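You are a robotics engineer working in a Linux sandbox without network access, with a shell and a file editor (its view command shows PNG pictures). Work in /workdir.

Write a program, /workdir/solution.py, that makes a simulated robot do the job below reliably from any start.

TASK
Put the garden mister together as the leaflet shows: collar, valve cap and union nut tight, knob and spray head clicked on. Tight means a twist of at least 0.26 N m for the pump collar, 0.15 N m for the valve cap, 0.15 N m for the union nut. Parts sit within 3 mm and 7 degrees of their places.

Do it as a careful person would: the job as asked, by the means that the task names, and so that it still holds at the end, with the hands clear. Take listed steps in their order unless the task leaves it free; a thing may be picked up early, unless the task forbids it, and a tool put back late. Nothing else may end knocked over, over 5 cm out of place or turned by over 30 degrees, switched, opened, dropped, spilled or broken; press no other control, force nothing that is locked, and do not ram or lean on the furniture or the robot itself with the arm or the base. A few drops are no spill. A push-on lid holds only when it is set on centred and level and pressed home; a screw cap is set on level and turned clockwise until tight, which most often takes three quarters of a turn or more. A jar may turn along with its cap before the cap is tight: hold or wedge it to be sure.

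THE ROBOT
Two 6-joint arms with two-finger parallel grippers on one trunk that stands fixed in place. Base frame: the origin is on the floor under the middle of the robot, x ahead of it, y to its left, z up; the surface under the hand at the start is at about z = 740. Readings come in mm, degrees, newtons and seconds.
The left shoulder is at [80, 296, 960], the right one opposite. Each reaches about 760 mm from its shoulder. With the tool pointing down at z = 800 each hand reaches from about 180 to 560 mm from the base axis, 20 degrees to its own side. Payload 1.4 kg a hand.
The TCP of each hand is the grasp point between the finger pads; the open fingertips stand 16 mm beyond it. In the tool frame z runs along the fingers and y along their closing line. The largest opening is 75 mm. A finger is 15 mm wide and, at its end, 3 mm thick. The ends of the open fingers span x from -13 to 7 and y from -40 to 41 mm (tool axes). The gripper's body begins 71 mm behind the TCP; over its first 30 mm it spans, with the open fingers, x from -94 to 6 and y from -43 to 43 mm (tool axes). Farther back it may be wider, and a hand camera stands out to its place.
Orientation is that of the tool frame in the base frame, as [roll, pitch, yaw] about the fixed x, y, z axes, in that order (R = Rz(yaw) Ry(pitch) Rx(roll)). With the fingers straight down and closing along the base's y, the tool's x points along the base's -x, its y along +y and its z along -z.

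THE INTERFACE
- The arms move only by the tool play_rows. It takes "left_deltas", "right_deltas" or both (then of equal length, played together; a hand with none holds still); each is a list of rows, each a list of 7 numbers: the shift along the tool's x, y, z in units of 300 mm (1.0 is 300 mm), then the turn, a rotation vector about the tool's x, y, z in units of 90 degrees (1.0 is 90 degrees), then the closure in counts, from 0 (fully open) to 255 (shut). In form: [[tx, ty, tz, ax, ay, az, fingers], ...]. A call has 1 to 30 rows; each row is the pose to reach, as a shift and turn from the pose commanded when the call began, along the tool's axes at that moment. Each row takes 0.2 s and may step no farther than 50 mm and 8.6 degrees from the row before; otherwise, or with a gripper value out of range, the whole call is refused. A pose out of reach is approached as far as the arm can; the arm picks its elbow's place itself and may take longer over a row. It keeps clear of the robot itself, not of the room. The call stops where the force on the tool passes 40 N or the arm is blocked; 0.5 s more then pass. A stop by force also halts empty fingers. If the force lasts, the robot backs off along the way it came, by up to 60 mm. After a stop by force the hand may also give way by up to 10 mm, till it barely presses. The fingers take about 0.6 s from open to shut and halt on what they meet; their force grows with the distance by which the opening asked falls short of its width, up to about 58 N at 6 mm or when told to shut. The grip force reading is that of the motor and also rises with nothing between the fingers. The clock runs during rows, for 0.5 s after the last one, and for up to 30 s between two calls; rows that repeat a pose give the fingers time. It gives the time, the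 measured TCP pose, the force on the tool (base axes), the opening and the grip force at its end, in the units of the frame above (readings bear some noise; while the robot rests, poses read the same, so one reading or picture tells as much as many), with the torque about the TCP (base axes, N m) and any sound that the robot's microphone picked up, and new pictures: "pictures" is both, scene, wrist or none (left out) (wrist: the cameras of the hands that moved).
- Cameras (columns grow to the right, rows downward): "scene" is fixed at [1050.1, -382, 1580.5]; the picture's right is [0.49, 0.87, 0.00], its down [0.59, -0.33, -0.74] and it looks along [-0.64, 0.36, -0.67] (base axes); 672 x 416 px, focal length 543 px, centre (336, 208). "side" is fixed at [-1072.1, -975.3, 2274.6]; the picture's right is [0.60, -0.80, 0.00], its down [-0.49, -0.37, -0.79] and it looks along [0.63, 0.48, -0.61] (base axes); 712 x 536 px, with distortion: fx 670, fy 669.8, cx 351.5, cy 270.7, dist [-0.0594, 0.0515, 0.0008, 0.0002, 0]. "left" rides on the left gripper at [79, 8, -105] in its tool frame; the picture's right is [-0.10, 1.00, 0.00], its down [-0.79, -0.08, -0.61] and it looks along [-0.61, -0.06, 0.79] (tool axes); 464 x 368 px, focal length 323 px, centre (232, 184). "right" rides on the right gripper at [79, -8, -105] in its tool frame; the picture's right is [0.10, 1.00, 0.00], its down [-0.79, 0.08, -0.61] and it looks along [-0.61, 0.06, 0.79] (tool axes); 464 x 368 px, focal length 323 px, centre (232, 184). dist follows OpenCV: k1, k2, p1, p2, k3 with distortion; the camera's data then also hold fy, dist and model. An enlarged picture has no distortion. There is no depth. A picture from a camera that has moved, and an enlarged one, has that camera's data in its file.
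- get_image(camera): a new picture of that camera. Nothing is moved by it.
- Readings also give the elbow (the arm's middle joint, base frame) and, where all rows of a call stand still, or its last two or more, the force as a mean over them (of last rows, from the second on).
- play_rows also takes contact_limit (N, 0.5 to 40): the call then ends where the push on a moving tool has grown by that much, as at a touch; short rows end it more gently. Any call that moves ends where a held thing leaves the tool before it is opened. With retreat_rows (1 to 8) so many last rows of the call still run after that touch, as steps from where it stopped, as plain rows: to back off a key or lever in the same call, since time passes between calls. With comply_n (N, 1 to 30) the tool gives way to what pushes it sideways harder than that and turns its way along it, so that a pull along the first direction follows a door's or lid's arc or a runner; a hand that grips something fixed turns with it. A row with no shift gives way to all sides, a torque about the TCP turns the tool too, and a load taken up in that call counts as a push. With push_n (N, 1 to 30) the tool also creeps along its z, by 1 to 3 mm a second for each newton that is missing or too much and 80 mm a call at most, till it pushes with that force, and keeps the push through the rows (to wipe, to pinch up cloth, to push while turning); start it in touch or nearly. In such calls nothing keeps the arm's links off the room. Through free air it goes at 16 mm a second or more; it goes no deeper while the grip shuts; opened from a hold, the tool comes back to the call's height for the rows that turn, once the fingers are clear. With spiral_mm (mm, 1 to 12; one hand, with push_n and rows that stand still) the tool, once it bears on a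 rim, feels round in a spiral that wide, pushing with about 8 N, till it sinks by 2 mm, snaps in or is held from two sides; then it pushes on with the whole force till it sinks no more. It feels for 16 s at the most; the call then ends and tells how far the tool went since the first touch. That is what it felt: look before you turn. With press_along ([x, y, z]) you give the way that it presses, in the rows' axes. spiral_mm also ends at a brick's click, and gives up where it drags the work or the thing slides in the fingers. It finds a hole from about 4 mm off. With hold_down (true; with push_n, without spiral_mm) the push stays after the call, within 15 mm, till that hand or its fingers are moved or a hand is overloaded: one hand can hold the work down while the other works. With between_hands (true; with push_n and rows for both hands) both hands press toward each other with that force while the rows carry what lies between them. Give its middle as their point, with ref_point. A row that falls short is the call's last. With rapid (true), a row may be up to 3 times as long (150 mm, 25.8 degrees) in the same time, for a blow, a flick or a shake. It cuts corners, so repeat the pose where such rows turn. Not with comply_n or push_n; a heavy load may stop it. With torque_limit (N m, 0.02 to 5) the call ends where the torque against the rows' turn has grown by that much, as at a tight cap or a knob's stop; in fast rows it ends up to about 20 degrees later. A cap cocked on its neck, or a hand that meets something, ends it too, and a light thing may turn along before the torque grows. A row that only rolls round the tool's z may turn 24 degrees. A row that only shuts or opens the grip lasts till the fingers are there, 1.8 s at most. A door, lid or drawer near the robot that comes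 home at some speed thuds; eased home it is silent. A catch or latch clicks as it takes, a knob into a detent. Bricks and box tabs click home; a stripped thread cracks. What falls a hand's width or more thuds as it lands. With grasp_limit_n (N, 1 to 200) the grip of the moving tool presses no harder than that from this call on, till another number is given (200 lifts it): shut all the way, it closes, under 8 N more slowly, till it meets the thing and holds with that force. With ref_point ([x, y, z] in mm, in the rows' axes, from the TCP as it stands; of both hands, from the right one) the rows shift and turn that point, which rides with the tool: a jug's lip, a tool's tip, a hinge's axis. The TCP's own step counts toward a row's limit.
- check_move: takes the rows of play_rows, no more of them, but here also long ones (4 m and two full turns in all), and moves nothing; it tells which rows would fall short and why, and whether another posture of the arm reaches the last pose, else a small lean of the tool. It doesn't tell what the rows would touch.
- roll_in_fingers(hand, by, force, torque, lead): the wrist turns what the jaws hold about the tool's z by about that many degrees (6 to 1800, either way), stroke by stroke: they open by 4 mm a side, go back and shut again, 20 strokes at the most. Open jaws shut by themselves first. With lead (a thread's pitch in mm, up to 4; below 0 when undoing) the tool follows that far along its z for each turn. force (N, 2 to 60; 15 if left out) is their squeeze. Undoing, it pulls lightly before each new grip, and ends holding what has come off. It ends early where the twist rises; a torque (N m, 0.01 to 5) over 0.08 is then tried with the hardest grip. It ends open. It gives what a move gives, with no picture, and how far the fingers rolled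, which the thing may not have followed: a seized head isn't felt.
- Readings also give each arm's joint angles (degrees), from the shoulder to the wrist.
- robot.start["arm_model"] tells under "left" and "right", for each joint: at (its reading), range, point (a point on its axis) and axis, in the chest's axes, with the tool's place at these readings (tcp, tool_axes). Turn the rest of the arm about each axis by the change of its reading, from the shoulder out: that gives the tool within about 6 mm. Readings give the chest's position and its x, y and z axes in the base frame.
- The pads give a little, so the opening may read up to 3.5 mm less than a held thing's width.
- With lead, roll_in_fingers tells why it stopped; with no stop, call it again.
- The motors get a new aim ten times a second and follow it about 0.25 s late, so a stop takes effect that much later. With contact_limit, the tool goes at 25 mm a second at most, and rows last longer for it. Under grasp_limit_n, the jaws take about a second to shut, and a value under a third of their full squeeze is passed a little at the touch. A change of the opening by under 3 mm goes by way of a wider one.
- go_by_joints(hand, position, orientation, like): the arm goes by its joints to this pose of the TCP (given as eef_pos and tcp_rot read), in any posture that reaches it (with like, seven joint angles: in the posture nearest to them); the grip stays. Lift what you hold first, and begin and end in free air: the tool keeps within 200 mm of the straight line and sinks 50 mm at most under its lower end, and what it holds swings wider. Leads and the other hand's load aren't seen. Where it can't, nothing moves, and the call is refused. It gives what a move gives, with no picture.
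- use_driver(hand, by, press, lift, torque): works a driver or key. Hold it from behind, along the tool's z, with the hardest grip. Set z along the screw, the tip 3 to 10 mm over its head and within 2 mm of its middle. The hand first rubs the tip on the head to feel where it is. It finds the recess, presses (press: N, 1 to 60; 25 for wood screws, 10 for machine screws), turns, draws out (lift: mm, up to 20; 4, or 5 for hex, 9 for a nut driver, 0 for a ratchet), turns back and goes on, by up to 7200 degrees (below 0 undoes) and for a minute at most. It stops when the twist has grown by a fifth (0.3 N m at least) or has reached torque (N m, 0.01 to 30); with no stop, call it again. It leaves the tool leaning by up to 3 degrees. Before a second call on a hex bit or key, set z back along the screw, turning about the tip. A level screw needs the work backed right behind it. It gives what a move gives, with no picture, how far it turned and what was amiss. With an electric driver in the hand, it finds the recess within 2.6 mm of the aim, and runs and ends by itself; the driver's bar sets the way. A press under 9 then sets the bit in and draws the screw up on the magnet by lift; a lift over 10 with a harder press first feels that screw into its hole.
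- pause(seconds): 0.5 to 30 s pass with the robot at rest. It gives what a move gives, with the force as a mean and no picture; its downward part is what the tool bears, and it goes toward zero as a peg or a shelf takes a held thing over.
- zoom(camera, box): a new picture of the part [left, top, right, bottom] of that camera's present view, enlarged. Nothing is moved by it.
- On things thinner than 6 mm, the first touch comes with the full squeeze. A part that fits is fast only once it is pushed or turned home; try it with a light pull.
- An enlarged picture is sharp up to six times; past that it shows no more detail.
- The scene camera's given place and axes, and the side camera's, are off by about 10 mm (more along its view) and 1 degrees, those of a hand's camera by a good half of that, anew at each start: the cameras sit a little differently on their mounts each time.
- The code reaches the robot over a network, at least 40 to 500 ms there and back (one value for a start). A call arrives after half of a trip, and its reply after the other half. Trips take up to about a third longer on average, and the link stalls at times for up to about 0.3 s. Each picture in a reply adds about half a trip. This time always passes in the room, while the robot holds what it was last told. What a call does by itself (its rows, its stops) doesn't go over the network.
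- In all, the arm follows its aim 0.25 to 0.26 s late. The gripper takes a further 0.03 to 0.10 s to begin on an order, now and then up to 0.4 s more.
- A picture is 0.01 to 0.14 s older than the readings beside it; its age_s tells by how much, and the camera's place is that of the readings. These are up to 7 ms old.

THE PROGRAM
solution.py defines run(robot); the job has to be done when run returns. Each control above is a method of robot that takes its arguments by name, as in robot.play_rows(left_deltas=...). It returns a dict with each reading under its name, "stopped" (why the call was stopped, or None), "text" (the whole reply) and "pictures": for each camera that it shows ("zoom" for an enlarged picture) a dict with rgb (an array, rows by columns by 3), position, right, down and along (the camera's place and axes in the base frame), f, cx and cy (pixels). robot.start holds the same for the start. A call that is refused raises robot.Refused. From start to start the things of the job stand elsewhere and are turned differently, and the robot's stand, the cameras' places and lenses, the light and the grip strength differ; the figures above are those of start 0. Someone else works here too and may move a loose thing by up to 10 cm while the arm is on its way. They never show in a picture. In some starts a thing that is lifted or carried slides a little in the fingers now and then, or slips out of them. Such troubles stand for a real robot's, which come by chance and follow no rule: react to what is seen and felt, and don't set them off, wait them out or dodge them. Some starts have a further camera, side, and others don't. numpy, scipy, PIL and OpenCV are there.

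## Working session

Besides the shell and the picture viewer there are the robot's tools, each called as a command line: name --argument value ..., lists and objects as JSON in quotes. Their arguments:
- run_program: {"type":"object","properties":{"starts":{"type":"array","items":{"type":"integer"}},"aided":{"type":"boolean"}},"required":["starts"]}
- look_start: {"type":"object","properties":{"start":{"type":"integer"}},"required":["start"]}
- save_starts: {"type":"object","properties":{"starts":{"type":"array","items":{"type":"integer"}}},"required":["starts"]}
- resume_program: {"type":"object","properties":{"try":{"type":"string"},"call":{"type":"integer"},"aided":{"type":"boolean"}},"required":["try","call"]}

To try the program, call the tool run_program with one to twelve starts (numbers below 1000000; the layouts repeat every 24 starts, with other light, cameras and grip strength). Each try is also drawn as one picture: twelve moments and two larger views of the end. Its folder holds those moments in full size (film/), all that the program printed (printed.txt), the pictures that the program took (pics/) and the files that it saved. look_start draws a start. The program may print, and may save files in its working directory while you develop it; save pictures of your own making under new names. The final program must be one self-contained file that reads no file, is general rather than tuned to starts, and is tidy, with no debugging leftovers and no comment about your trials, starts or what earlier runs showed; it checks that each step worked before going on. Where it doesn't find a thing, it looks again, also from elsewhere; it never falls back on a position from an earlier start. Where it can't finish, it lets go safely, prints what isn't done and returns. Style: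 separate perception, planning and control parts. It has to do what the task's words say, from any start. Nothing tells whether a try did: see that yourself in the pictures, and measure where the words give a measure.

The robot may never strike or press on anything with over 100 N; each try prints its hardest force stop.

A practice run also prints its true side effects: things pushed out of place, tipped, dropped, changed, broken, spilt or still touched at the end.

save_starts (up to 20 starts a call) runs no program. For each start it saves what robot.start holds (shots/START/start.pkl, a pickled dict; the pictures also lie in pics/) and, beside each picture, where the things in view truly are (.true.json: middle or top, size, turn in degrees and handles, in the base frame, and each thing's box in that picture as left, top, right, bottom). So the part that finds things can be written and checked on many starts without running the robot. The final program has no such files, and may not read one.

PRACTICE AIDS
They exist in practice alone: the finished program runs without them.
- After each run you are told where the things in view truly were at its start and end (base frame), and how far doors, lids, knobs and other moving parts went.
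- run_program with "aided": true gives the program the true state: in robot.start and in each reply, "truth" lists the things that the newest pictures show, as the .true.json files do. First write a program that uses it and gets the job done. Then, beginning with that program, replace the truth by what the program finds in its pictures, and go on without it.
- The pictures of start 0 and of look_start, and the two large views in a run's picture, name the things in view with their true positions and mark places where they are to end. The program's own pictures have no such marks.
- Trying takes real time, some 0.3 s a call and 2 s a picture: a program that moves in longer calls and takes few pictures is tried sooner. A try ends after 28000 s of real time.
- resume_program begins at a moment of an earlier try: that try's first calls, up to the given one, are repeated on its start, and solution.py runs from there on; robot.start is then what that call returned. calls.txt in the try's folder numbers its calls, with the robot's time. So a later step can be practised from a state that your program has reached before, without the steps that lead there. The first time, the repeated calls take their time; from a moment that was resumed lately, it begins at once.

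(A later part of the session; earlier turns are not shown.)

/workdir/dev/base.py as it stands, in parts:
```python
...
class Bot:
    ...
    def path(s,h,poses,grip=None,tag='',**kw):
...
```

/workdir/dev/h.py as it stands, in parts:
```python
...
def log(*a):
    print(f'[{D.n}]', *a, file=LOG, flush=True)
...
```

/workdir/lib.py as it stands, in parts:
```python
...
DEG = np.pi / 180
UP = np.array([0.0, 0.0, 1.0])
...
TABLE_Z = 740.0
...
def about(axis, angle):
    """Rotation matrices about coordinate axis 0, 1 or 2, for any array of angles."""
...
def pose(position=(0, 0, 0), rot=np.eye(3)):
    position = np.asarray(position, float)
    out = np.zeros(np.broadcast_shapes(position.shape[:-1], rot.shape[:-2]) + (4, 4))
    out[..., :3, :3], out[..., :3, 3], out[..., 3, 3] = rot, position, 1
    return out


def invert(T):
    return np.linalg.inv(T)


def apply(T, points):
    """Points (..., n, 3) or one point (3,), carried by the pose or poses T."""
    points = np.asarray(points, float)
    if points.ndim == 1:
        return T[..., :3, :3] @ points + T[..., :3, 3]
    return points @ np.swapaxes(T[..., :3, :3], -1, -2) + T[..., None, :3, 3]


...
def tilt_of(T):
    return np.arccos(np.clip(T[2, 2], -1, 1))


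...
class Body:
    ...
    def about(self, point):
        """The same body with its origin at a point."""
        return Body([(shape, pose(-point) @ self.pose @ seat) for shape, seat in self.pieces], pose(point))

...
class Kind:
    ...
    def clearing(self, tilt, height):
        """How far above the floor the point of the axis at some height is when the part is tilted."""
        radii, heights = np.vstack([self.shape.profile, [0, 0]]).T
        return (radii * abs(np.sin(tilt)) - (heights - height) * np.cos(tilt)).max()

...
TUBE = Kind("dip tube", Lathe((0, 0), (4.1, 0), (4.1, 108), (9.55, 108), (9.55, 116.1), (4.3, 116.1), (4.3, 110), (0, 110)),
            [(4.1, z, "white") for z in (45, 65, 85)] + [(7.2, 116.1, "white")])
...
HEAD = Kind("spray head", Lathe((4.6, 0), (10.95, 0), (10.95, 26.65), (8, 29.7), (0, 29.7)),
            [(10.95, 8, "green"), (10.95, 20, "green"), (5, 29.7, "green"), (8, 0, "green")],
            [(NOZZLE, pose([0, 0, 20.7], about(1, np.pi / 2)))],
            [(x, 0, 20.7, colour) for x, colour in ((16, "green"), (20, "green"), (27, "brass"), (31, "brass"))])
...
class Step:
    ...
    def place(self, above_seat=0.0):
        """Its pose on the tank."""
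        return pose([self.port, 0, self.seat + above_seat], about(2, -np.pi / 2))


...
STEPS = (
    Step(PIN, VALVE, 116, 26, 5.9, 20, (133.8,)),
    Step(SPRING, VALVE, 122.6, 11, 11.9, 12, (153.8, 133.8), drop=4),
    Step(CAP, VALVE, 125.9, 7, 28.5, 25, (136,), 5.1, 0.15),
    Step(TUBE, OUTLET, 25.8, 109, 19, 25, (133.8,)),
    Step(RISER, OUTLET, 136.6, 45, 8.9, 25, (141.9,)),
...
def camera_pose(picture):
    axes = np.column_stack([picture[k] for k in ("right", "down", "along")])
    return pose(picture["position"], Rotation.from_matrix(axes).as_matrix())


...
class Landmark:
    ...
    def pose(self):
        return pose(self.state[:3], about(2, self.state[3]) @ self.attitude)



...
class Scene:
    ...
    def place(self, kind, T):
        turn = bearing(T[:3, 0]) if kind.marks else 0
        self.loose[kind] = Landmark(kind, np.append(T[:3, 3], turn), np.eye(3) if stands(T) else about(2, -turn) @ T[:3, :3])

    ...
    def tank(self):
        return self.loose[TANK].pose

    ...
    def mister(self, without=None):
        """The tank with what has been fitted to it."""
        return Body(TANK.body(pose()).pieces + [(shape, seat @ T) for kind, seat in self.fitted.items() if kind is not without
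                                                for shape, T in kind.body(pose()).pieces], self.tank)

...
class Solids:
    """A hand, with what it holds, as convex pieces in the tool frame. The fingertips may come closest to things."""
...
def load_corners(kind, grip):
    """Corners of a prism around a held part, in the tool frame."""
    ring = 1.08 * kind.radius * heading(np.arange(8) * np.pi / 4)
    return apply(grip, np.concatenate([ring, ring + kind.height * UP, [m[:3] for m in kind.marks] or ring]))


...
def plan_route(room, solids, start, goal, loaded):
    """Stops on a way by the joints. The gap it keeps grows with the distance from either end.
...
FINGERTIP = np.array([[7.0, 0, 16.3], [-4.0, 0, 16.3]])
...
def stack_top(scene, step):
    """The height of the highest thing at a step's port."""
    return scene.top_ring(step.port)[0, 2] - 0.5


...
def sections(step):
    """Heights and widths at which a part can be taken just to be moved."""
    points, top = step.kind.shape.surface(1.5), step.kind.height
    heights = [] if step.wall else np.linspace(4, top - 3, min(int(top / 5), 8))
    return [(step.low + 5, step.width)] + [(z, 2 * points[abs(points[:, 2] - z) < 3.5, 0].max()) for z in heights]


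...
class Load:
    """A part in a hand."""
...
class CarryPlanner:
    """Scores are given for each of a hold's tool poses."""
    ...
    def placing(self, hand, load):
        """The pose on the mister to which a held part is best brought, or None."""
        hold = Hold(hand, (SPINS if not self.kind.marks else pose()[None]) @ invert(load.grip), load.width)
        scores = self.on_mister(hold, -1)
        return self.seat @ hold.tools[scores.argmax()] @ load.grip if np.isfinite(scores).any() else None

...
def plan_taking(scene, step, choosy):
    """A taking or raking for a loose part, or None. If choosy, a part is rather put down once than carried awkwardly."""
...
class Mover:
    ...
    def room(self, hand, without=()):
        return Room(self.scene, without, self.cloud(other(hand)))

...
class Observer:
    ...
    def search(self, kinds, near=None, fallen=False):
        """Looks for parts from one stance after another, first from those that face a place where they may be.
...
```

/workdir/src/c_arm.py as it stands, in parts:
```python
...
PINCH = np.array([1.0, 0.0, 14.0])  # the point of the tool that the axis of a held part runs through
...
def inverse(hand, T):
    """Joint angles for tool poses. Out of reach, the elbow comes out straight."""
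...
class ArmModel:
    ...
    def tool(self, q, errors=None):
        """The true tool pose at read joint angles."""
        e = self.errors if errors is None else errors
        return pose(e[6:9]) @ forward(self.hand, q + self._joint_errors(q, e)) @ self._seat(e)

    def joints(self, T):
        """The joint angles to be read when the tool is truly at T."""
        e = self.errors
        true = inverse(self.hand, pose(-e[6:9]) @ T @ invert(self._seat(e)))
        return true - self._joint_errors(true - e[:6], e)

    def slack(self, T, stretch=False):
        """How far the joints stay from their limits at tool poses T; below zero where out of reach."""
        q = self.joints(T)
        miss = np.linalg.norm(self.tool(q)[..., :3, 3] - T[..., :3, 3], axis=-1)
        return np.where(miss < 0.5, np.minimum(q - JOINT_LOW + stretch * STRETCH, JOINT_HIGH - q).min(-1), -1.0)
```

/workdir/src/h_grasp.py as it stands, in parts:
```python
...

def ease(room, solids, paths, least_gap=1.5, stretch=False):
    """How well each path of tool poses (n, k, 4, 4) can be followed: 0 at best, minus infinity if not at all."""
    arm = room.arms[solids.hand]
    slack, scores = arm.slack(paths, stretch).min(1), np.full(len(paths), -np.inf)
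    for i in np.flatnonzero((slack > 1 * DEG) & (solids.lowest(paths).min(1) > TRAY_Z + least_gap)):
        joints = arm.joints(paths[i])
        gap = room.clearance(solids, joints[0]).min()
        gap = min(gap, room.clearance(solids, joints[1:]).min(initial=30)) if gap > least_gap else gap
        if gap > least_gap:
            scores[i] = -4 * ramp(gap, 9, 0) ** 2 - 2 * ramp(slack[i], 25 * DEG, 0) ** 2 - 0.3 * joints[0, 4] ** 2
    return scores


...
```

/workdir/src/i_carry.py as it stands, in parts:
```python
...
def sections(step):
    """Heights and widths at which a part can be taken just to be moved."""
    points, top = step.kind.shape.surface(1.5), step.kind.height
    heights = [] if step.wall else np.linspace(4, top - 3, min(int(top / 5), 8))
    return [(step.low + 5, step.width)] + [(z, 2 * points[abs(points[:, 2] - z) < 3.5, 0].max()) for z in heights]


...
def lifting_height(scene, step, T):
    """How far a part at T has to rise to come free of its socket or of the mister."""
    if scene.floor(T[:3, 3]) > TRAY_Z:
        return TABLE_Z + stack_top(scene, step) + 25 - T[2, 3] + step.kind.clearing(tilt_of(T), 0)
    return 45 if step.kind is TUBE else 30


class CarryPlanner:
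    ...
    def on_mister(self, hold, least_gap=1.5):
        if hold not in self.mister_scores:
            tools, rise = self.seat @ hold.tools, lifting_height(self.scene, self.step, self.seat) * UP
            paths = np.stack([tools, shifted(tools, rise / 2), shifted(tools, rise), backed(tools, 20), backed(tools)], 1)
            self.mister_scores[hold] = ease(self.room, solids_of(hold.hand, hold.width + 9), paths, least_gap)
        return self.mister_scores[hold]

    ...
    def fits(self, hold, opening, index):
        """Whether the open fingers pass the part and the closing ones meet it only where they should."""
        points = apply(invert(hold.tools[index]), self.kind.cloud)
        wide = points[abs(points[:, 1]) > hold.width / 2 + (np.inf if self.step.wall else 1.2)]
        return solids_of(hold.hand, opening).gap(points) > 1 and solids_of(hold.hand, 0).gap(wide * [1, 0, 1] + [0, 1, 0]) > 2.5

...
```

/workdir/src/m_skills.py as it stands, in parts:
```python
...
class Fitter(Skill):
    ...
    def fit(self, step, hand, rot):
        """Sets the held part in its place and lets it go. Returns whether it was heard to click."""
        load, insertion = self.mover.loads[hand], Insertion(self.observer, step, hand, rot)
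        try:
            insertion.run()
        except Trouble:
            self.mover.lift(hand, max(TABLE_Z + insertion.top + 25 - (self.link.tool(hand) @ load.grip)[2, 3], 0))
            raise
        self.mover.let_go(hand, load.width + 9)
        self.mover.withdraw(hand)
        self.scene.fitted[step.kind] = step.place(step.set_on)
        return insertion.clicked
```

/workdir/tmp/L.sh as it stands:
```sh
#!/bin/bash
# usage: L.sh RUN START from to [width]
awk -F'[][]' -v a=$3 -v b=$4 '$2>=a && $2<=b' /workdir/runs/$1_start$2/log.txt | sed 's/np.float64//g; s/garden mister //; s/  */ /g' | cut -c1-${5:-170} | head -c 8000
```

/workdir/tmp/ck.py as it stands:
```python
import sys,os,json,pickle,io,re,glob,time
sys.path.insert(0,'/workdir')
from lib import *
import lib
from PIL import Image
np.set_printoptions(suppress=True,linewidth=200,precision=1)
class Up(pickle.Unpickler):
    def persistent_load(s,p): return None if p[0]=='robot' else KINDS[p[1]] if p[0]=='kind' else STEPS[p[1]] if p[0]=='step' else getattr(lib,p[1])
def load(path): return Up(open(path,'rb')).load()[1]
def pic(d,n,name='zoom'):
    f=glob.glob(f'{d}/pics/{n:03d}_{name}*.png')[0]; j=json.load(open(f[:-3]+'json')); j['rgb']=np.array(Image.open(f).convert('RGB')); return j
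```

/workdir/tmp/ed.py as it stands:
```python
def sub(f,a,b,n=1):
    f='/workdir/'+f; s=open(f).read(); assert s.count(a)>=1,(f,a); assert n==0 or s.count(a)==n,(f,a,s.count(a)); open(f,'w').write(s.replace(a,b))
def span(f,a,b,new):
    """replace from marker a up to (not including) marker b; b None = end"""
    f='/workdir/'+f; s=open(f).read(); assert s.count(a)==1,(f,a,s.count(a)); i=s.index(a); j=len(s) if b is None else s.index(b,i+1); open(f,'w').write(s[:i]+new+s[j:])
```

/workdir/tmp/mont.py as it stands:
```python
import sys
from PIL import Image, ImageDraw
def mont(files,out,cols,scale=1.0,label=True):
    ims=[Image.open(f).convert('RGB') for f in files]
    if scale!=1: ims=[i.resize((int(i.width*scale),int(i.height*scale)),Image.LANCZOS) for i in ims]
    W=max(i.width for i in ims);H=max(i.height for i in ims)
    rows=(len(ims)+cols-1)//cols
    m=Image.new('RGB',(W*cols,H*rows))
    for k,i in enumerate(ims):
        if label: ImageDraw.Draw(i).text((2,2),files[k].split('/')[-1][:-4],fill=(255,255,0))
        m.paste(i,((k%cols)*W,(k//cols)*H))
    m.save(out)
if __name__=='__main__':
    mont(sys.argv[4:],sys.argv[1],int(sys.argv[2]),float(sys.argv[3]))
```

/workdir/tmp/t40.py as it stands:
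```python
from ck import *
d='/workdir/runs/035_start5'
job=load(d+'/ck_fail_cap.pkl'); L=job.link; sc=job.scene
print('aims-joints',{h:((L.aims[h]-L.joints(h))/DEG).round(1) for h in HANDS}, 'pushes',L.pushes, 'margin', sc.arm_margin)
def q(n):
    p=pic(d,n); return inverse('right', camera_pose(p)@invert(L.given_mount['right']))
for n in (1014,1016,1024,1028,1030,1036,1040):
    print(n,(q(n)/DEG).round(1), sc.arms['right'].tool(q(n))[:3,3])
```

```bash
cd /workdir; cat >> tmp/ck.py <<'EOF'
def zoom(d,n):
    calls=[l.split() for l in open(d+'/calls.txt')]; k=[int(c[0]) for c in calls if c[-1]=='zoom'].index(n)
    f=sorted(glob.glob(d+'/pics/*_zoom.png'),key=lambda f:int(os.path.basename(f).split('_')[0]))[k]
    j=json.load(open(f[:-3]+'json')); j['rgb']=np.array(Image.open(f).convert('RGB')); return j
EOF
cd tmp; sed -i 's/p=pic(d,n)/p=zoom(d,n)/' t40.py; python3 t40.py; ls ../runs/035_start5/pics/*zoom.png | wc -l; grep -c zoom ../runs/035_start5/calls.txt
```

```text
aims-joints {'left': array([ 0. ,  0.1, -0. ,  0.1,  0.1,  0. ]), 'right': array([0., 0., 0., 0., 0., 0.])} pushes {'left': array([0., 0., 0.]), 'right': array([0., 0., 0.])} margin 26.0
1014 [ 3.4 26.6 84.3 34.9 -0.4  1.4] [ 532.  -277.5  930.3]
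1016 [ 3.5 33.1 83.2 29.2  0.3  1.7] [ 555.6 -273.2  892.8]
1024 [ 3.7 35.2 74.8 35.2  0.1  1.8] [ 568.9 -271.8  915.3]
1028 [24.9 49.8 23.9 73.7  9.2 20.8] [ 527.3  -78.  1020.7]
1030 [24.9 49.8 23.9 73.7  9.2 20.8] [ 527.3  -78.  1020.7]
1036 [24.8 48.7 24.7 74.4 10.  20.6] [ 521.7  -78.9 1026.2]
1040 [24.3 40.  40.7 63.  10.9 20.5] [ 524.5  -79.4 1031.4]
498
498
```

```bash
cd /workdir/tmp; cat >> t40.py <<'EOF'
step=STEPS[3]; plan=plan_taking(sc,step,True); grip=invert(plan.tool); load_=Load(TUBE,grip,19,True)
del sc.loose[TUBE]
pl=CarryPlanner(sc,step); goal=pl.placing('right',load_); top=stack_top(sc,step)
T=pose(apply(sc.tank,[step.port,0,top+25]),goal[:3,:3]); arm=sc.arms['right']; qg=arm.joints(T@invert(grip))
print('goal',qg/DEG,(T@invert(grip))[:3,3],T[:3,3]); print('foot at 1028',(arm.tool(q(1028))@grip)[:3,3],'1024',(arm.tool(q(1024))@grip)[:3,3], '1040',(arm.tool(q(1040))@grip)[:3,3])
route=plan_route(job.mover.room('right'),Solids('right',19,load_corners(TUBE,grip)),q(1024),qg,True)
for r in route: print(r/DEG,(arm.tool(r)@grip)[:3,3], arm.slack(arm.tool(r))/DEG)
print(sc.tank[:3,3], arm.errors)
EOF
python3 t40.py | tail -8; sed -n '/^class ArmModel/,$p' ../src/c_arm.py; grep -n "JOINT_LOW\|STRETCH" ../src/c_arm.py | head -4
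```

```text
1028 [24.9 49.8 23.9 73.7  9.2 20.8] [ 527.3  -78.  1020.7]
1030 [24.9 49.8 23.9 73.7  9.2 20.8] [ 527.3  -78.  1020.7]
1036 [24.8 48.7 24.7 74.4 10.  20.6] [ 521.7  -78.9 1026.2]
1040 [24.3 40.  40.7 63.  10.9 20.5] [ 524.5  -79.4 1031.4]
goal [24.1 54.4 14.  80.1 12.7 25.6] [ 527.1  -78.5 1025.4] [530.8 -73.6 898.8]
foot at 1028 [532.4 -75.7 894. ] 1024 [ 575.5 -271.2  788.7] 1040 [535.7 -70.3 905.5]
[24.1 54.4 14.  80.1 12.7 25.6] [528.6 -74.6 897.1] -20.98079563888414
[551.3  -9.9 740. ] [-0.  -0.  -0.   0.1  0.  -0.   7.6 -2.8 -4.5  0.9  0.8  0.2  0.  -0.  -0.   0.  -0.   0. ]
class ArmModel:
    """Turns the pose that the motors read into the true one, and back.

    The errors are: six joint zeros, a shift of the base, the seat of the hand (shift, turn) and three sags.
    """

    ERROR_SPREAD = np.r_[np.array([1, 1.2, 1.2, 4, 2, 1.5]) * DEG, 18, 8, 6, [1.5] * 3, [0.4 * DEG] * 3, [0.5 * DEG] * 3]

    USUAL_ERRORS = np.zeros(18)

    def __init__(self, hand):
        self.hand = hand
        self.errors = self.USUAL_ERRORS
        self.mount = nominal_mount(hand)

    @staticmethod
    def _joint_errors(q, errors):
        fore = np.sin(q[..., 1] + q[..., 2] - ELBOW_STRAIGHT)
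        loads = np.stack([np.sin(q[..., 1]) + 0.7 * fore - 1, fore - 1, np.sin(q[..., 1:4].sum(-1))], -1)
        return errors[:6] + (errors[15:] * loads) @ np.eye(6)[1:4]

    @staticmethod
    def _seat(errors):
        return pose(errors[9:12], rotation(errors[12:15]))

    def tool(self, q, errors=None):
        """The true tool pose at read joint angles."""
        e = self.errors if errors is None else errors
        return pose(e[6:9]) @ forward(self.hand, q + self._joint_errors(q, e)) @ self._seat(e)

    def joints(self, T):
        """The joint angles to be read when the tool is truly at T."""
        e = self.errors
        true = inverse(self.hand, pose(-e[6:9]) @ T @ invert(self._seat(e)))
        return true - self._joint_errors(true - e[:6], e)

    def slack(self, T, stretch=False):
        """How far the joints stay from their limits at tool poses T; below zero where out of reach."""
        q = self.joints(T)
        miss = np.linalg.norm(self.tool(q)[..., :3, 3] - T[..., :3, 3], axis=-1)
        return np.where(miss < 0.5, np.minimum(q - JOINT_LOW + stretch * STRETCH, JOINT_HIGH - q).min(-1), -1.0)


8:JOINT_LOW = np.array([-100, -70, 35, -86, -75, -114]) * DEG
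10:STRETCH = np.array([0, 0, 9, 0, 0, 0]) * DEG  # a straighter elbow upsets the force reading, so it is kept for far parts
142:        return np.where(miss < 0.5, np.minimum(q - JOINT_LOW + stretch * STRETCH, JOINT_HIGH - q).min(-1), -1.0)
```

```bash
cd /workdir; cat > tmp/st1.py <<'EOF'
import re, glob, sys, numpy as np, collections
sink=collections.defaultdict(list); q=collections.defaultdict(list)
for f in sorted(glob.glob('runs/03[2-9]_start*/log.txt')):
    kind=None; hand=None
    for l in open(f):
        m=re.search(r"===== (\w+ \w+) \('(\w+)",l)
        if m: kind,hand=m[1].split()[-1],m[2]
        m=re.search(r'sink (\d+) short (\S+)',l)
        if m: sink[kind,m[1]].append(float(m[2]))
        m=re.search(r'align (\S+) (\w+) (none|(\S+)/(\S+)) (none|(\S+)/(\S+))',l)
        if m and m[7]: q[kind,'own' if m[2]==hand else 'help'].append(float(m[7]))
        if m and m[4]: q[kind,'T'+('own' if m[2]==hand else 'help')].append(float(m[4]))
for k,v in sink.items(): print(k,len(v),np.percentile(v,[0,50,80,90,100]).round(1))
for kind in dict.fromkeys(k[0] for k in q): print(kind.ljust(8),*[f'{c}:{np.percentile(q[kind,c],[5,20,50,80]).round(2)}' for c in ('own','help','Town','Thelp')])
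EOF
python3 tmp/st1.py; grep -h "hint" runs/035_start*/log.txt | grep -v "None" | sed 's/valve //; s/pump //; s/np.float64//g; s/array//' | awk '{print}' | cut -c1-130 | grep -E "tilt [1-9]" | head -50
```

```text
('pin', '129') 13 [-1.3  0.4  1.8  2.5  6. ]
('pin', '115') 12 [1.1 1.5 2.  2.4 2.5]
('spring', '149') 12 [-1.7  0.   1.5  1.6  2.5]
('spring', '129') 25 [-1.   3.8  9.8 14.3 15.3]
('spring', '122') 8 [2.4 4.4 4.9 5.4 6.5]
('cap', '131') 10 [0.3 1.6 1.9 2.1 2.4]
('cap', '130') 10 [0.1 0.4 0.8 1.  1.5]
('tube', '129') 18 [-2.2  1.   4.7  6.3 11.1]
('tube', '25') 11 [2.3 3.2 5.1 5.6 5.7]
('pipe', '137') 11 [0.  1.  1.9 2.  2.5]
('pipe', '136') 11 [0.9 1.9 2.1 2.6 3. ]
('nut', '205') 10 [-6.1 -2.7 -1.6 -0.6  0.1]
('nut', '130') 11 [-0.4  2.3  2.7  2.8  3.3]
('seal', '137') 12 [0.3 1.9 3.  3.9 5.3]
('barrel', '142') 12 [-0.9  1.   2.   2.9  3.7]
('barrel', '54') 10 [-0.3  4.   4.9 13.8 88.2]
('plunger', '150') 8 [-2.4 -0.9  0.9  1.   1.4]
('plunger', '58') 8 [0.2 1.6 2.  2.9 4.9]
('bush', '190') 8 [-1.7 -0.6  1.   1.4  1.8]
('bush', '150') 11 [-0.5  1.8  3.2  3.3  3.8]
('bush', '147') 8 [0.2 1.2 1.6 1.7 1.8]
('collar', '150') 10 [-0.2  1.9  2.6  3.2  4.2]
('collar', '138') 8 [-0.1  1.2  1.8  2.3  2.4]
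('head', '205') 9 [-0.2  1.2  1.7  2.1  2.5]
('head', '199') 3 [-0.4  2.9  4.5  5.1  5.6]
('knob', '190') 6 [-5.5 -0.4  0.4  0.8  1.2]
('knob', '181') 2 [0.1 0.8 1.2 1.4 1.5]
('head', '201') 6 [1.1 1.8 3.  3.4 3.8]
('knob', '182') 4 [0.2 0.3 0.8 1.2 1.6]
('spring', '126') 3 [0.6 2.8 4.4 5.  5.5]
pin      own:[0.6  0.62 0.65 0.71] help:[0.59 0.64 0.67 0.71] Town:[0.52 0.56 0.61 0.65] Thelp:[0.58 0.61 0.64 0.71]
spring   own:[0.26 0.46 0.54 0.64] help:[0.22 0.31 0.42 0.56] Town:[0.23 0.4  0.56 0.65] Thelp:[0.5  0.55 0.62 0.68]
cap      own:[0.72 0.77 0.8  0.83] help:[0.73 0.73 0.8  0.82] Town:[0.54 0.57 0.62 0.65] Thelp:[0.49 0.51 0.62 0.68]
tube     own:[0.6  0.65 0.71 0.75] help:[0.22 0.56 0.65 0.76] Town:[0.42 0.59 0.62 0.68] Thelp:[0.52 0.58 0.65 0.7 ]
pipe     own:[0.66 0.66 0.7  0.76] help:[0.61 0.65 0.68 0.75] Town:[0.48 0.51 0.56 0.61] Thelp:[0.48 0.51 0.58 0.64]
nut      own:[0.63 0.67 0.78 0.82] help:[0.66 0.7  0.79 0.84] Town:[0.47 0.55 0.66 0.88] Thelp:[0.54 0.61 0.71 0.81]
seal     own:[0.51 0.58 0.64 0.71] help:[0.54 0.57 0.62 0.67] Town:[0.53 0.56 0.59 0.63] Thelp:[0.5  0.6  0.63 0.68]
barrel   own:[0.58 0.66 0.73 0.83] help:[0.2  0.71 0.86 0.89] Town:[0.12 0.59 0.69 0.76] Thelp:[0.44 0.47 0.56 0.6 ]
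plunger  own:[0.4  0.48 0.63 0.67] help:[0.52 0.56 0.61 0.67] Town:[0.65 0.71 0.76 0.81] Thelp:[0.23 0.45 0.52 0.6 ]
bush     own:[0.59 0.62 0.68 0.76] help:[0.55 0.57 0.61 0.66] Town:[0.47 0.53 0.6  0.67] Thelp:[0.45 0.49 0.56 0.62]
collar   own:[0.6  0.69 0.72 0.75] help:[0.7  0.73 0.76 0.79] Town:[0.48 0.52 0.55 0.58] Thelp:[0.42 0.49 0.51 0.6 ]
head     own:[0.64 0.66 0.79 0.81] help:[0.58 0.66 0.72 0.74] Town:[0.47 0.52 0.67 0.75] Thelp:[0.08 0.62 0.69 0.79]
knob     own:[0.73 0.74 0.77 0.82] help:[0.66 0.7  0.75 0.8 ] Town:[0.52 0.55 0.56 0.6 ] Thelp:[0.43 0.5  0.55 0.58]
[762]   hint spray head 0.66 [ 727.6 -318.2  753. ] tilt 90 -> ((0.47), ([ 726.1, -321.3,  750.7]), 90)
[785]   hint spray head 0.56 [ 750.6 -329.9  753. ] tilt 90 -> ((0.53), ([ 760.5, -326.6,  750.6]), 90)
[814]   hint spray head 0.65 [ 744.5 -318.8  753. ] tilt 90 -> ((0.54), ([ 746.8, -321.6,  752.2]), 90)
[843]   hint spray head 0.66 [ 742.1 -317.5  753. ] tilt 90 -> ((0.47), ([ 744.3, -321.7,  752.8]), 90)
[852]   hint spray head 0.73 [ 747.7 -325.3  753. ] tilt 90 -> ((0.59), ([ 748.2, -325.3,  751.9]), 89)
[885]   hint spray head 0.59 [ 727.5 -320.6  753. ] tilt 90 -> ((0.48), ([ 729.4, -322.3,  752. ]), 91)
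[909]   hint spray head 0.61 [ 726.7 -318.1  753. ] tilt 90 -> ((0.47), ([ 729.2, -322.5,  751.8]), 91)
[941]   hint spray head 0.65 [ 718.6 -317.8  753. ] tilt 90 -> ((0.55), ([ 721.7, -318.7,  752.9]), 90)
[76]   hint pin 0.46 [ 497.7 -155.7  747.1] tilt 96 -> ((0.5), ([ 495.4, -156.9,  748. ]), 99)
[99]   hint pin 0.68 [ 442.3 -274.5  747.1] tilt 96 -> ((0.51), ([ 441. , -280.4,  749.8]), 96)
[161]   hint spring 0.58 [394.9 -22.1 864. ] tilt 90 -> ((0.49), ([393.4, -25.7, 865.3]), 89)
[168]   hint spring 0.41 [733.1 -84.9 748. ] tilt 90 -> ((0.66), ([733.3, -85.7, 748.1]), 89)
[218]   hint dip tube 0.43 [ 581.4 -182.5  800. ] tilt 180 -> ((0.52), ([ 581.8, -182.3,  801.5]), 180)
[343]   hint union nut 0.70 [280.8 -65.6 754.5] tilt 180 -> ((0.58), ([281.5, -61.8, 753.2]), 180)
[531]   hint barrel 0.33 [441.8 152.8 880.3] tilt 85 -> ((0.69), ([442.5, 151.4, 880.7]), 90)
[558]   hint barrel 0.48 [735.8 199.3 764.3] tilt 85 -> ((0.49), ([737.7, 198.1, 764.7]), 95)
[652]   hint barrel 0.49 [574.1  58.3 880.3] tilt 85 -> ((0.58), ([578.4,  60.5, 881.6]), 88)
[744]   hint barrel 0.37 [497.8 531.3 764.3] tilt 85 -> ((0.51), ([498.3, 530. , 764.4]), 90)
[752]   hint barrel 0.47 [444.4 567.6 764.3] tilt 85 -> ((0.53), ([442.7, 569.7, 763.2]), 90)
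[793]   hint barrel 0.53 [571.4  58.  880.3] tilt 85 -> ((0.62), ([581.2,  58.7, 882.8]), 88)
[78]   hint pin 0.51 [ 631.6 -507.4  747.1] tilt 96 -> ((0.46), ([ 629.5, -508.2,  748.4]), 98)
[637]   hint cap 0.74 [316.3  22.8 752.5] tilt 180 -> ((0.49), ([315.7,  23.3, 752.5]), 179)
[680]   hint cap 0.75 [ 401.3 -299.9  756.5] tilt 90 -> ((0.58), ([ 401.4, -300.1,  756.9]), 88)
[1087]   hint riser pipe 0.53 [ 494.9 -219.6  749.5] tilt 94 -> ((0.53), ([ 495.9, -219.4,  748.9]), 92)
[1111]   hint riser pipe 0.50 [358.1 -77.4 749.5] tilt 94 -> ((0.66), ([359.4, -79. , 750.3]), 94)
[1294]   hint barrel 0.56 [546.8 248.8 764.3] tilt 85 -> ((0.64), ([548.2, 249.4, 764.5]), 84)
```

```bash
cd /workdir; cat src/e_detect.py | sed -n '1,/^def find_furniture/p' | head -125; tmp/L.sh 035 5 1640 1700 150 | grep -E "TROUBLE|=====|inspect|!!" | head -14
```

```text
# ======================================================================================
# Perception: finding loose parts
# ======================================================================================

WORK_AREA = np.array([[230, -720], [900, 720]])
COLOURS = ("red", "orange", "brass", "green", "white", "black", "steel")


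def foot_level(kind):
    """The tank stands on the table, a loose part either there or in a tray."""
    return TABLE_Z if kind is TANK else (TABLE_Z + TRAY_Z) / 2


def ramp(value, zero, one):
    return np.clip((value - zero) / (one - zero), 0, 1)


def colour_maps(view):
    """For each colour, how well each pixel fits it."""
    red, green, blue = np.log(view.image + 8).transpose(2, 0, 1)
    warm, cool = red - green, blue - green
    light = np.maximum(np.maximum(red, green), blue)
    around = cv2.medianBlur(np.uint8(light * 45), 61) / np.float32(45)
    neutral = ramp(abs(warm - 0.05), 0.4, 0.2) * ramp(abs(cool + 0.03), 0.4, 0.22)
    glitter = np.sqrt(cv2.GaussianBlur((light - cv2.GaussianBlur(light, (0, 0), 2)) ** 2, (0, 0), 2))
    return np.stack([
        ramp(warm, 0.35, 0.7) * ramp(cool, -0.7, -0.4),
        ramp(cool, -0.45, -0.8) * ramp(warm, -0.05, 0.1),
        ramp(cool - 0.3 * warm, -0.15, -0.55) * ramp(warm, -0.3, -0.1),
        ramp(warm + 1.5 * cool, -0.25, -0.6) * ramp(warm, -0.15, -0.35),
        neutral * ramp(light - around, -0.7, -0.2),
        ramp(light - around, -0.05, -0.45) * ramp(abs(warm), 0.55, 0.3) * ramp(abs(cool), 0.55, 0.3),
        ramp(glitter, 0.04, 0.14) * ramp(warm, 0.5, 0.25) * ramp(cool, -0.5, -0.25)])


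@lru_cache(maxsize=None)
def template(kind, elevation_deg):
    """Points on the edges, on the faces and around a part's round shape, as seen from +x at that elevation."""
    elevation = elevation_deg * DEG
    eye = kind.centre + 350 * np.array([np.cos(elevation), 0, np.sin(elevation)])
    body = Body([(kind.shape, pose())], pose())
    points, tangents = body.outline(eye, 2)
    keep = np.linspace(0, len(points) - 1, 70).astype(int)
    angles = (np.arange(8) + 0.5) * np.pi / 4
    spots = np.concatenate([r * heading(angles) + z * UP for r, z, _ in kind.colours])
    colours = np.repeat([COLOURS.index(c) for _, _, c in kind.colours], len(angles))
    seen = ~body.blocks(eye, spots)
    aside = unit(np.cross(tangents, eye - points))
    around = np.concatenate([points + side * 6 * aside for side in (-1, 1)])
    for shift in (0, 4, -4):
        around = around[~body.blocks(eye, 2 * (around + shift * unit(around - kind.centre)) - eye)]
    around = around[np.linspace(0, len(around) - 1, 24).astype(int)]
    return points[keep], tangents[keep], spots[seen], colours[seen], around


class Finder:
    """Scores places on the table by how well a part there would explain a picture's edges and colours."""

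    def __init__(self, view):
        self.view, self.colours, self.edges = view, colour_maps(view), view.widened_edge_maps(3)
        self.clutter = self.edges.mean(0, keepdims=True)
        coarse = np.stack(np.meshgrid(*(np.arange(3.0, n, 4) for n in view.size)), -1)
        clear = view.shows(view.eye + 260 * view.rays(coarse.reshape(-1, 2))).reshape(coarse.shape[:2])
        self.clear = cv2.resize(np.uint8(clear), tuple(view.size), interpolation=cv2.INTER_NEAREST)

    def mean(self, maps, layers, pixels):
        """Mean of the maps over each row of pixels; what cannot be seen counts for a little less."""
        x, y = np.moveaxis(np.clip(pixels + 0.5, 0, self.view.size - 1).astype(int), -1, 0)
        clear = self.clear[y, x]
        return (maps[layers, y, x] * clear).sum(-1) / np.maximum(clear.sum(-1), 0.8 * clear.shape[-1])

    def facing(self, kind, middles, axis):
        """Poses of a part with its middle at some points, its axis along a direction and its x towards the camera."""
        aside = unit(np.cross(axis, self.view.eye - middles))
        return pose(middles - kind.centre[2] * axis, np.stack(np.broadcast_arrays(np.cross(aside, axis), aside, axis), -1))

    def score(self, kind, middles, axis):
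        view, scores, poses = self.view, np.zeros(len(middles)), self.facing(kind, middles, axis)
        elevations = np.rint(np.arcsin(unit(view.eye - middles) @ axis) / DEG / 8).astype(int) * 8
        for elevation in np.unique(elevations):
            points, tangents, spots, colours, around = template(kind, elevation)
            group = np.flatnonzero(elevations == elevation)
            colour = self.mean(self.colours, colours, view.project(apply(poses[group], spots)))
            group, colour = group[colour > 0.3], colour[colour > 0.3]
            pixels, ahead = (view.project(apply(poses[group], p)) for p in (points, points + tangents))
            edges = self.mean(self.edges, direction_bins(ahead - pixels), pixels)
            pixels = view.project(apply(poses[group], around))
            if kind.colours[0][2] != "white":
                colour -= 0.6 * self.mean(self.colours, colours[0], pixels)
            scores[group] = np.sqrt(np.maximum(colour, 0)) * (edges - 0.5 * self.mean(self.clutter, 0, pixels))
        return scores

    def best_turn(self, kind, T):
        """The pose and score of a part that is not round, turned about its axis so that its extras and marks fit best."""
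        view = self.view
        poses = T @ pose(rot=about(2, np.arange(0, 360, 3) * DEG))
        spots = np.array([m[:3] for m in kind.marks], float)
        colours = np.array([COLOURS.index(m[3]) for m in kind.marks])
        scores = sum(self.mean(self.colours, c, view.project(apply(poses, spots[colours == c])))
                     for c in np.unique(colours)) / 4
        for i in np.flatnonzero(scores > 0.5 * scores.max()):
            points, tangents = Body(kind.extras, poses[i]).outline(view.eye, 5)
            pixels = view.project(points)
            scores[i] += self.mean(self.edges, direction_bins(view.project(points + tangents) - pixels), pixels)
        return poses[scores.argmax()], scores.max()

    def find(self, kind, near=None, within=np.inf, count=3, tilt=0.0, floor=None):
        """The best places as (score, pose) for a part that rests on a floor at some tilt."""
        view, lies = self.view, 0 < tilt < np.pi
        rays = view.rays(np.stack(np.meshgrid(*(np.arange(1.0, n, 2 + lies) for n in view.size)), -1).reshape(-1, 2))
        height = (floor or foot_level(kind)) + kind.clearing(tilt, kind.centre[2])
        depth = (height - view.eye[2]) / np.minimum(rays[:, 2], -1e-3)
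        middles = view.eye + depth[:, None] * rays
        keep = (depth > 60) & (depth < 650) & ((middles[:, :2] > WORK_AREA[0]) & (middles[:, :2] < WORK_AREA[1])).all(1)
        if near is not None:
            keep &= np.linalg.norm(middles[:, :2] - near[:2], axis=1) < within
        yaws = np.arange(0, 2 * np.pi, 5 / max(kind.centre[2], kind.radius)) if lies else np.zeros(1)
        middles, axes, found = middles[keep], np.sin(tilt) * heading(yaws) + np.cos(tilt) * UP, []
        scores = np.array([self.score(kind, middles, axis) for axis in axes])
        while len(found) < count and (score := scores.max(initial=0)) > 0.2:
            axis, middle = (options[i] for options, i in zip((axes, middles), np.argwhere(scores == score)[0]))
            T = self.facing(kind, middle, axis)
            T, turn_score = self.best_turn(kind, T) if kind.marks else (T, score)
            found.append((np.sqrt(score * turn_score), T))
            scores[:, np.linalg.norm(middles - middle, axis=1) < 2 * kind.radius] = 0
[1643] !! None ['heard: snap', 'stops so far: 1, the hardest at 40 N']
[1647] ===== pump knob ('right', 45, 0, -1.6, True) at [450. 190.5 758.6] tilt 0 true ([461.0, 188.0, 759.0], [744.0, 774.0], -16.0, 0) 1s
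[1650] inspect right pump knob [450. 190.5 743.8] 0.24/1.0 REJECT
[1651] inspect right pump knob [450. 190.5 743.8] 0.26/1.0 REJECT
[1651] TROUBLE the pump knob is not where it was ([461.0, 188.0, 759.0], [744.0, 774.0], -16.0, 0)
[1654] inspect right pump knob [454.9 215.8 742. ] 0.23/1.0 REJECT
[1655] inspect right pump knob [458.3 233.4 751.8] 0.20/1.0 REJECT
[1656] inspect right pump knob [453. 207.6 751.8] 0.22/1.0 REJECT
[1657] inspect right pump knob [454.1 232.3 762. ] 0.18/1.0 REJECT
[1658] inspect right pump knob [455.5 202.7 762. ] 0.14/1.0 REJECT
[1661] inspect left pump knob [451.1 187.2 742. ] 0.76/1.0 [-1.7 3.6 3.9]
[1661] ===== pump knob ('right', 45, 0, -1.6, True) at [450. 189.9 758.8] tilt 0 true ([461.0, 188.0, 759.0], [744.0, 774.0], -16.0, 0) 1s
[1662] inspect right pump knob [450. 189.9 744.1] 0.23/1.0 REJECT
[1663] inspect right pump knob [450. 189.9 744.1] 0.31/1.0 REJECT
```

```bash
cd /workdir; rm -f tmp/v.png; R=runs/035_start5/ov; python3 tmp/mont.py tmp/v.png 4 0.6 $R/1650_*.jpg $R/1663_*.jpg runs/035_start3/ov/0151_*.jpg runs/035_start3/ov/0153_*.jpg runs/035_start10/ov/0161_*.jpg runs/035_start10/ov/0168_*.jpg runs/035_start3/ov/0531_*.jpg  runs/035_start3/ov/0652_*.jpg; tmp/L.sh 035 10 153 168 150 | grep -E "hint"; tmp/L.sh 035 3 150 161 150 | grep inspect
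```

```text
[159] hint valve spring 0.49 [397.2 -16.2 867.6] tilt 0 -> None
[161] hint valve spring 0.58 [394.9 -22.1 864. ] tilt 90 -> ((0.49), array([393.4, -25.7, 865.3]), 89)
[168] hint valve spring 0.41 [733.1 -84.9 748. ] tilt 90 -> ((0.66), array([733.3, -85.7, 748.1]), 89)
[152] inspect left valve cap [ 276.8 -262.7 740. ] 0.33/1.0 REJECT
[153] inspect left valve cap [ 276.8 -262.7 740. ] 0.43/1.0 REJECT
[156] inspect left valve cap [ 280. -269.6 742. ] 0.66/1.0 [-4.3 10.5 6.6]
[157] inspect left valve cap [ 281.1 -271.5 756.5] 0.27/1.0 REJECT
[158] inspect left valve cap [ 271.2 -253. 756.5] 0.24/1.0 REJECT
[159] inspect left valve cap [ 279.2 -267.3 763. ] 0.37/1.0 REJECT
[160] inspect left valve cap [ 276.9 -261.7 740.3] 0.39/1.0 REJECT
[161] inspect left valve cap [ 276.9 -261.7 740.3] 0.61/1.0 [-1.1 2.2 5.7]Traceback (most recent call last):
  File "/workdir/tmp/mont.py", line 14, in <module>
    mont(sys.argv[4:],sys.argv[1],int(sys.argv[2]),float(sys.argv[3]))
    ~~~~^^^^^^^^^^^^^^^^^^^^^^^^^^^^^^^^^^^^^^^^^^^^^^^^^^^^^^^^^^^^^^
  File "/workdir/tmp/mont.py", line 4, in mont
    ims=[Image.open(f).convert('RGB') for f in files]
         ~~~~~~~~~~^^^
    fp = builtins.open(filename, "rb")
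FileNotFoundError: [Errno 2] No such file or directory: 'runs/035_start3/ov/0151_*.jpg'
```

View /workdir/tmp/v.png

```text
The path /workdir/tmp/v.png does not exist. Please provide a valid path.
```

```bash
cd /workdir; rm -f tmp/v.png; R=runs/035_start5/ov; python3 tmp/mont.py tmp/v.png 4 0.6 $R/1650_*.jpg $R/1663_*.jpg runs/035_start3/ov/0152_*.jpg runs/035_start3/ov/0161_*.jpg runs/035_start10/ov/0161_*.jpg runs/035_start10/ov/0168_*.jpg runs/035_start3/ov/0531_*.jpg  runs/035_start3/ov/0652_*.jpg
```

```text
(no output)
```

View /workdir/tmp/v.png

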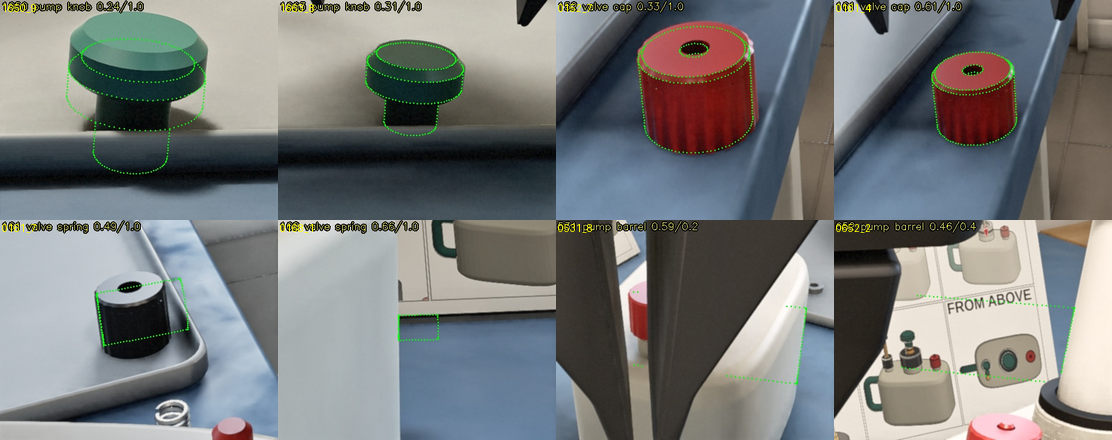

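```bash
cd /workdir/tmp; cat > t41.py <<'EOF'
from ck import *
d='/workdir/runs/035_start1'
job=load(d+'/ck_collar.pkl'); sc=job.scene
print(sc.loose[HEAD].state/[1,1,1,DEG])
sc.place(HEAD,pose([730.2,-285.3,740],about(2,sc.loose[HEAD].state[3]-2*DEG)))
p=plan_taking(sc,STEPS[11],False); T=sc.loose[HEAD].pose; tool=T@p.tool
print(p.width,p.opening,p.score,'pinch',apply(p.tool,PINCH),'approach',tool[:3,2],'closing',tool[:3,1], 'joints',sc.arms['right'].joints(tool)/DEG)
pts=apply(invert(p.tool),HEAD.cloud); print('y range',pts[:,1].min(),pts[:,1].max())
print(apply(tool,FINGERTIP)); print(sections(STEPS[11]))
for n in (740,742):
    z=zoom(d,n); q=inverse('right', camera_pose(z)@invert(job.link.given_mount['right'])); print(n,q/DEG, sc.arms['right'].tool(q)[:3,3], tool[:3,3])
EOF
python3 t41.py; sed -n '/^PINCH/p;/^FINGER_PIECES/,/^HAND_BOXES/p' ../src/c_arm.py; sed -n '/^class Solids/,/^class Room/p' ../src/g_room.py; sed -n '1,/^class Solids/p' ../src/g_room.py | grep -n "TRAY\|def " | head -20; sed -n '/^def find_furniture/,$p' ../src/e_detect.py | head -5; grep -n "^TRAY\|^RIM" ../src/*.py
```

```text
[ 794.  -286.2  739.9  121. ]
21.9 37.9 -2.7553961168632592 pinch [-0.   0.  27.8] approach [ 0.7 -0.3 -0.6] closing [0.4 0.9 0. ] joints [  6.1  76.2  38.9  16.8 -23.3 -22. ]
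y range -10.893706306446843 22.480923825505556
[[ 728.3 -284.4  761.7]
 [ 734.7 -287.5  770.1]]
[(17, 22), (np.float64(4.0), np.float64(21.9)), (np.float64(9.675), np.float64(21.9)), (np.float64(15.35), np.float64(21.9)), (np.float64(21.025), np.float64(21.9)), (np.float64(26.7), np.float64(21.9))]
740 [  9.6  57.8  64.5  11.5 -26.4 -25.7] [ 671.5 -254.5  821.4] [ 721.1 -280.9  777.5]
742 [  7.7  68.5  51.6  12.  -25.2 -23.3] [ 703.1 -269.   790.2] [ 721.1 -280.9  777.5]
PINCH = np.array([1.0, 0.0, 14.0])  # the point of the tool that the axis of a held part runs through
FINGER_PIECES = (
    [(7, 0, 16.3), (7, 3, 16.3), (-4, 0, 16.3), (-4, 3, 16.3), (7, 0, -8), (7, 7.3, -8), (-29, 0, -8), (-29, 7.3, -8)],
    [(7, 0, -8), (7, 7.3, -8), (-29, 0, -8), (-29, 7.3, -8), (7, 0, -46), (7, 26, -46), (-50, 0, -23),
     (-50, 15, -23), (-50, 0, -46), (-50, 26, -46)],
    [(-50, 0, -23), (-50, 15, -23), (-94, 0, -33), (-94, 20, -33), (-50, 0, -46), (-50, 26, -46), (-94, 0, -46),
     (-94, 26, -46)],
    box((-94, 7), (0, 26), (-46, -62)),
)
# Boxes of the rest of the hand: rails, motor and wrist, camera stalk.
HAND_BOXES = (((-94, 7), (-46, 46), (-92, -60)), ((-94, -10), (-34, 34), (-250, -92)), ((-10, 80), (-14, 14), (-128, -112)))
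class Solids:
    """A hand, with what it holds, as convex pieces in the tool frame. The fingertips may come closest to things."""

    def __init__(self, hand, opening, load=None):
        pieces = hand_pieces(hand, opening)
        margins = [0, 0, 2, 2] + [5] * (len(pieces) - 4)
        if load is not None:
            pieces, margins = pieces + [load], margins + [0]
        blocks = [Block(piece, margin) for piece, margin in zip(pieces, margins)]
        self.hand, self.corners = hand, np.concatenate(pieces)
        self.drops = np.repeat(margins, [len(piece) for piece in pieces]) + np.where(np.arange(len(self.corners)) < 16, -30, 0)
        self.planes = np.concatenate([block.planes for block in blocks])
        self.starts = np.cumsum([0] + [len(block.planes) for block in blocks[:-1]])
        self.bounds = self.corners.min(0) - 40, self.corners.max(0) + 40

    def lowest(self, T):
        """How low the hand reaches at tool poses, leaving its fingertips aside."""
        return (apply(T, self.corners)[..., 2] - self.drops).min(-1)

    def fingertips(self, T):
        return apply(T, self.corners[:16])[..., 2].min(-1)

    def gap(self, points):
        points = points[((points > self.bounds[0]) & (points < self.bounds[1])).all(1)]
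        if not len(points):
            return np.inf
        return np.maximum.reduceat(points @ self.planes[:, :3].T + self.planes[:, 3], self.starts, axis=1).min()


solids_of = lru_cache(maxsize=100)(Solids)


def load_corners(kind, grip):
    """Corners of a prism around a held part, in the tool frame."""
    ring = 1.08 * kind.radius * heading(np.arange(8) * np.pi / 4)
    return apply(grip, np.concatenate([ring, ring + kind.height * UP, [m[:3] for m in kind.marks] or ring]))


@lru_cache(maxsize=None)
def hand_cloud(hand, opening):
    pieces = hand_pieces(hand, opening)
    return np.concatenate(pieces + [thinned(np.concatenate([Block(piece).surface(10) for piece in pieces]), 14)])


def arm_cloud(arm, q, opening):
    """Points all over an arm and its hand."""
    bones = skeleton(arm.hand, q)
    balls = np.concatenate([np.linspace(a, b, 8) for a, b in zip(bones[:-1], bones[1:])])
    around = LINK_RADIUS * unit(box(*[(-1, 1e-3, 1)] * 3))
    return np.concatenate([(balls[:, None] + around).reshape(-1, 3), apply(arm.tool(q), hand_cloud(arm.hand, round(opening)))])


def furniture_cloud(scene):
    points = [TRUNK]
    outline = box((-0.5, 0.5), (-0.5, 0.5), (0,))[[0, 1, 3, 2, 0]]
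    for tray in scene.trays:
        for inset, z in ((0, TRAY_RIM_Z), (8, TRAY_RIM_Z), (0, TRAY_Z + 3), (8, TRAY_Z + 3)):
            corners = outline * np.append(TRAY_SIZE - inset, 0) + (z - TABLE_Z) * UP
            points += [apply(tray, np.linspace(a, b, 80)) for a, b in zip(corners[:-1], corners[1:])]
    if scene.leaflet is not None:
        points.append(apply(scene.leaflet, thinned(LEAFLET.surface(8), 12)))
    for x, y, radius, height in SOCKETS:
        points.append(apply(scene.socket_tray, Lathe((radius, 0), (radius, height), (4, height)).surface(5) + [x, y, 4]))
    return np.concatenate(points)


class Room:
def find_furniture(finders, tank):
    """Poses of the two trays and of the leaflet's lower edge, from where the table's blue is covered."""
    cell = 3.0
    x, y = np.meshgrid(np.arange(100, 1000, cell), np.arange(-780, 780, cell), indexing="ij")
    ground = np.stack([x, y, np.full_like(x, 747)], -1)
../src/a_geometry.py:25:TRAY_Z = 744.0
../src/e_detect.py:129:TRAY_SIZE, TRAY_RIM_Z = np.array([330.0, 260.0]), 753.0
```

```bash
cd /workdir; cp -r src tmp/src_ctx8; cat > tmp/e1.py <<'EOF'
from ed import sub, span
# --- the hover pose has to be in reach
sub('src/i_carry.py', """            tools, rise = self.seat @ hold.tools, lifting_height(self.scene, self.step, self.seat) * UP
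""", """            tools, rise = self.seat @ hold.tools, (hovering_height(self.scene, self.step) - self.seat[2, 3]) * UP
""")
sub('src/i_carry.py', """        return TABLE_Z + stack_top(scene, step) + 25 - T[2, 3] + step.kind.clearing(tilt_of(T), 0)
""", """        return hovering_height(scene, step) - T[2, 3] + step.kind.clearing(tilt_of(T), 0)
""")
sub('src/h_grasp.py', """def ease(room, solids""", """def hovering_height(scene, step):
    \"\"\"The height above the floor at which a part's foot is clear of the mister.\"\"\"
    return TABLE_Z + stack_top(scene, step) + 25


def ease(room, solids""")
sub('src/m_skills.py', "max(TABLE_Z + insertion.top + 25 - (self.link.tool(hand) @ load.grip)[2, 3], 0)", "max(hovering_height(self.scene, step) - (self.link.tool(hand) @ load.grip)[2, 3], 0)")
# --- sections keep away from the top
sub('src/i_carry.py', "heights = [] if step.wall else np.linspace(4, top - 3, min(int(top / 5), 8))", "heights = [] if step.wall else np.linspace(4, top - 6, min(int(top / 5), 8))")
sub('src/i_carry.py', '''        """Whether the open fingers pass the part and the closing ones meet it only where they should."""
        points = apply(invert(hold.tools[index]), self.kind.cloud)
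        wide = points[abs(points[:, 1]) > hold.width / 2 + (np.inf if self.step.wall else 1.2)]
''', '''        """Whether the open fingers pass the part and the closing ones meet it only where they should. A nozzle may be nudged."""
        points = apply(invert(hold.tools[index]), self.kind.cloud)
        wide = points[abs(points[:, 1]) > hold.width / 2 + (np.inf if self.step.wall else 3.5 if self.kind.marks else 1.2)]
''')
EOF
cd tmp; python3 e1.py; cd ..; ./build.sh; cd tmp; python3 t41.py | head -4; cat t22.py
```

```text
[ 794.  -286.2  739.9  121. ]
21.9 37.9 -2.201284401223126 pinch [ 0.   0.  24.8] approach [ 0.7 -0.3 -0.6] closing [0.4 0.9 0. ] joints [  5.3  74.1  44.2  11.9 -19.2 -17.6]
y range -10.948899613543382 24.630644661527274
[[ 728.2 -284.6  758.7]
from t11 import *
def desc(c):
    z=c.tool[:3,2]; t=np.arctan2(-c.tool[2,0],-c.tool[2,2])/DEG
    return f'{c.hand[0]}{t:.0f}w{c.width:.0f} {c.score:.1f}'
def rested(scene,k,T):
    r=k.settles(round(tilt_of(T)/DEG)); c=apply(T,k.centre)
    if tilt_of(T)<1e-3: return T
    yaw=bearing(T[:3,2]); R=about(1,-tilt_of(T))@about(2,-yaw)@T[:3,:3]
    return pose([c[0],c[1],scene.floor(c)],about(2,yaw))@k.tilted(r*DEG,bearing(R[:,0]))
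def chain(scene,st,verbose=False,choosy=True):
    out=[]; nm=st.kind.name.split()[-1][:4]
    for leg in range(5):
        t1=time.time(); c=plan_taking(scene,st,choosy and not leg); T=scene.loose[st.kind].pose
        if not c: return out+[nm+':NONE']
        if isinstance(c,Raking):
            W=T@c.tool; out.append(f'{nm}:RAKE {c.hand[0]} lean{np.arccos(-W[2,2])/DEG:.0f} {c.pull.round()[:2]} {c.score:.1f} q3 {scene.arms[c.hand].joints(W)[2]/DEG:.0f} {time.time()-t1:.0f}s'); scene.place(st.kind,shifted(T,c.pull)); continue
        load=Load(st.kind,invert(c.tool),c.width,c.final); P=CarryPlanner(scene,st)
        goal=P.placing(c.hand,load) if c.final else P.putting_down(c.hand,load)
        if goal is None: return out+[nm+':NOGOAL '+desc(c)]
        if c.score<-3.5 or not c.final or leg or verbose: out.append(f"{nm}:"+desc(c)+('' if c.final else f'->{goal[:2,3].round()} {tilt_of(goal)/DEG:.0f} {time.time()-t1:.0f}s'))
        if c.final: return out
        scene.place(st.kind,rested(scene,st.kind,goal))
    return out+['ENDLESS']
if __name__=='__main__':
  for s in map(int,sys.argv[1:]):
    scene=truescene(s); out=[]; t=time.time()
    for st in STEPS:
        out+=chain(scene,st)
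        del scene.loose[st.kind]; scene.fitted[st.kind]=st.place()
    print(s,f'{time.time()-t:.0f}s',' | '.join(out),flush=True)
```

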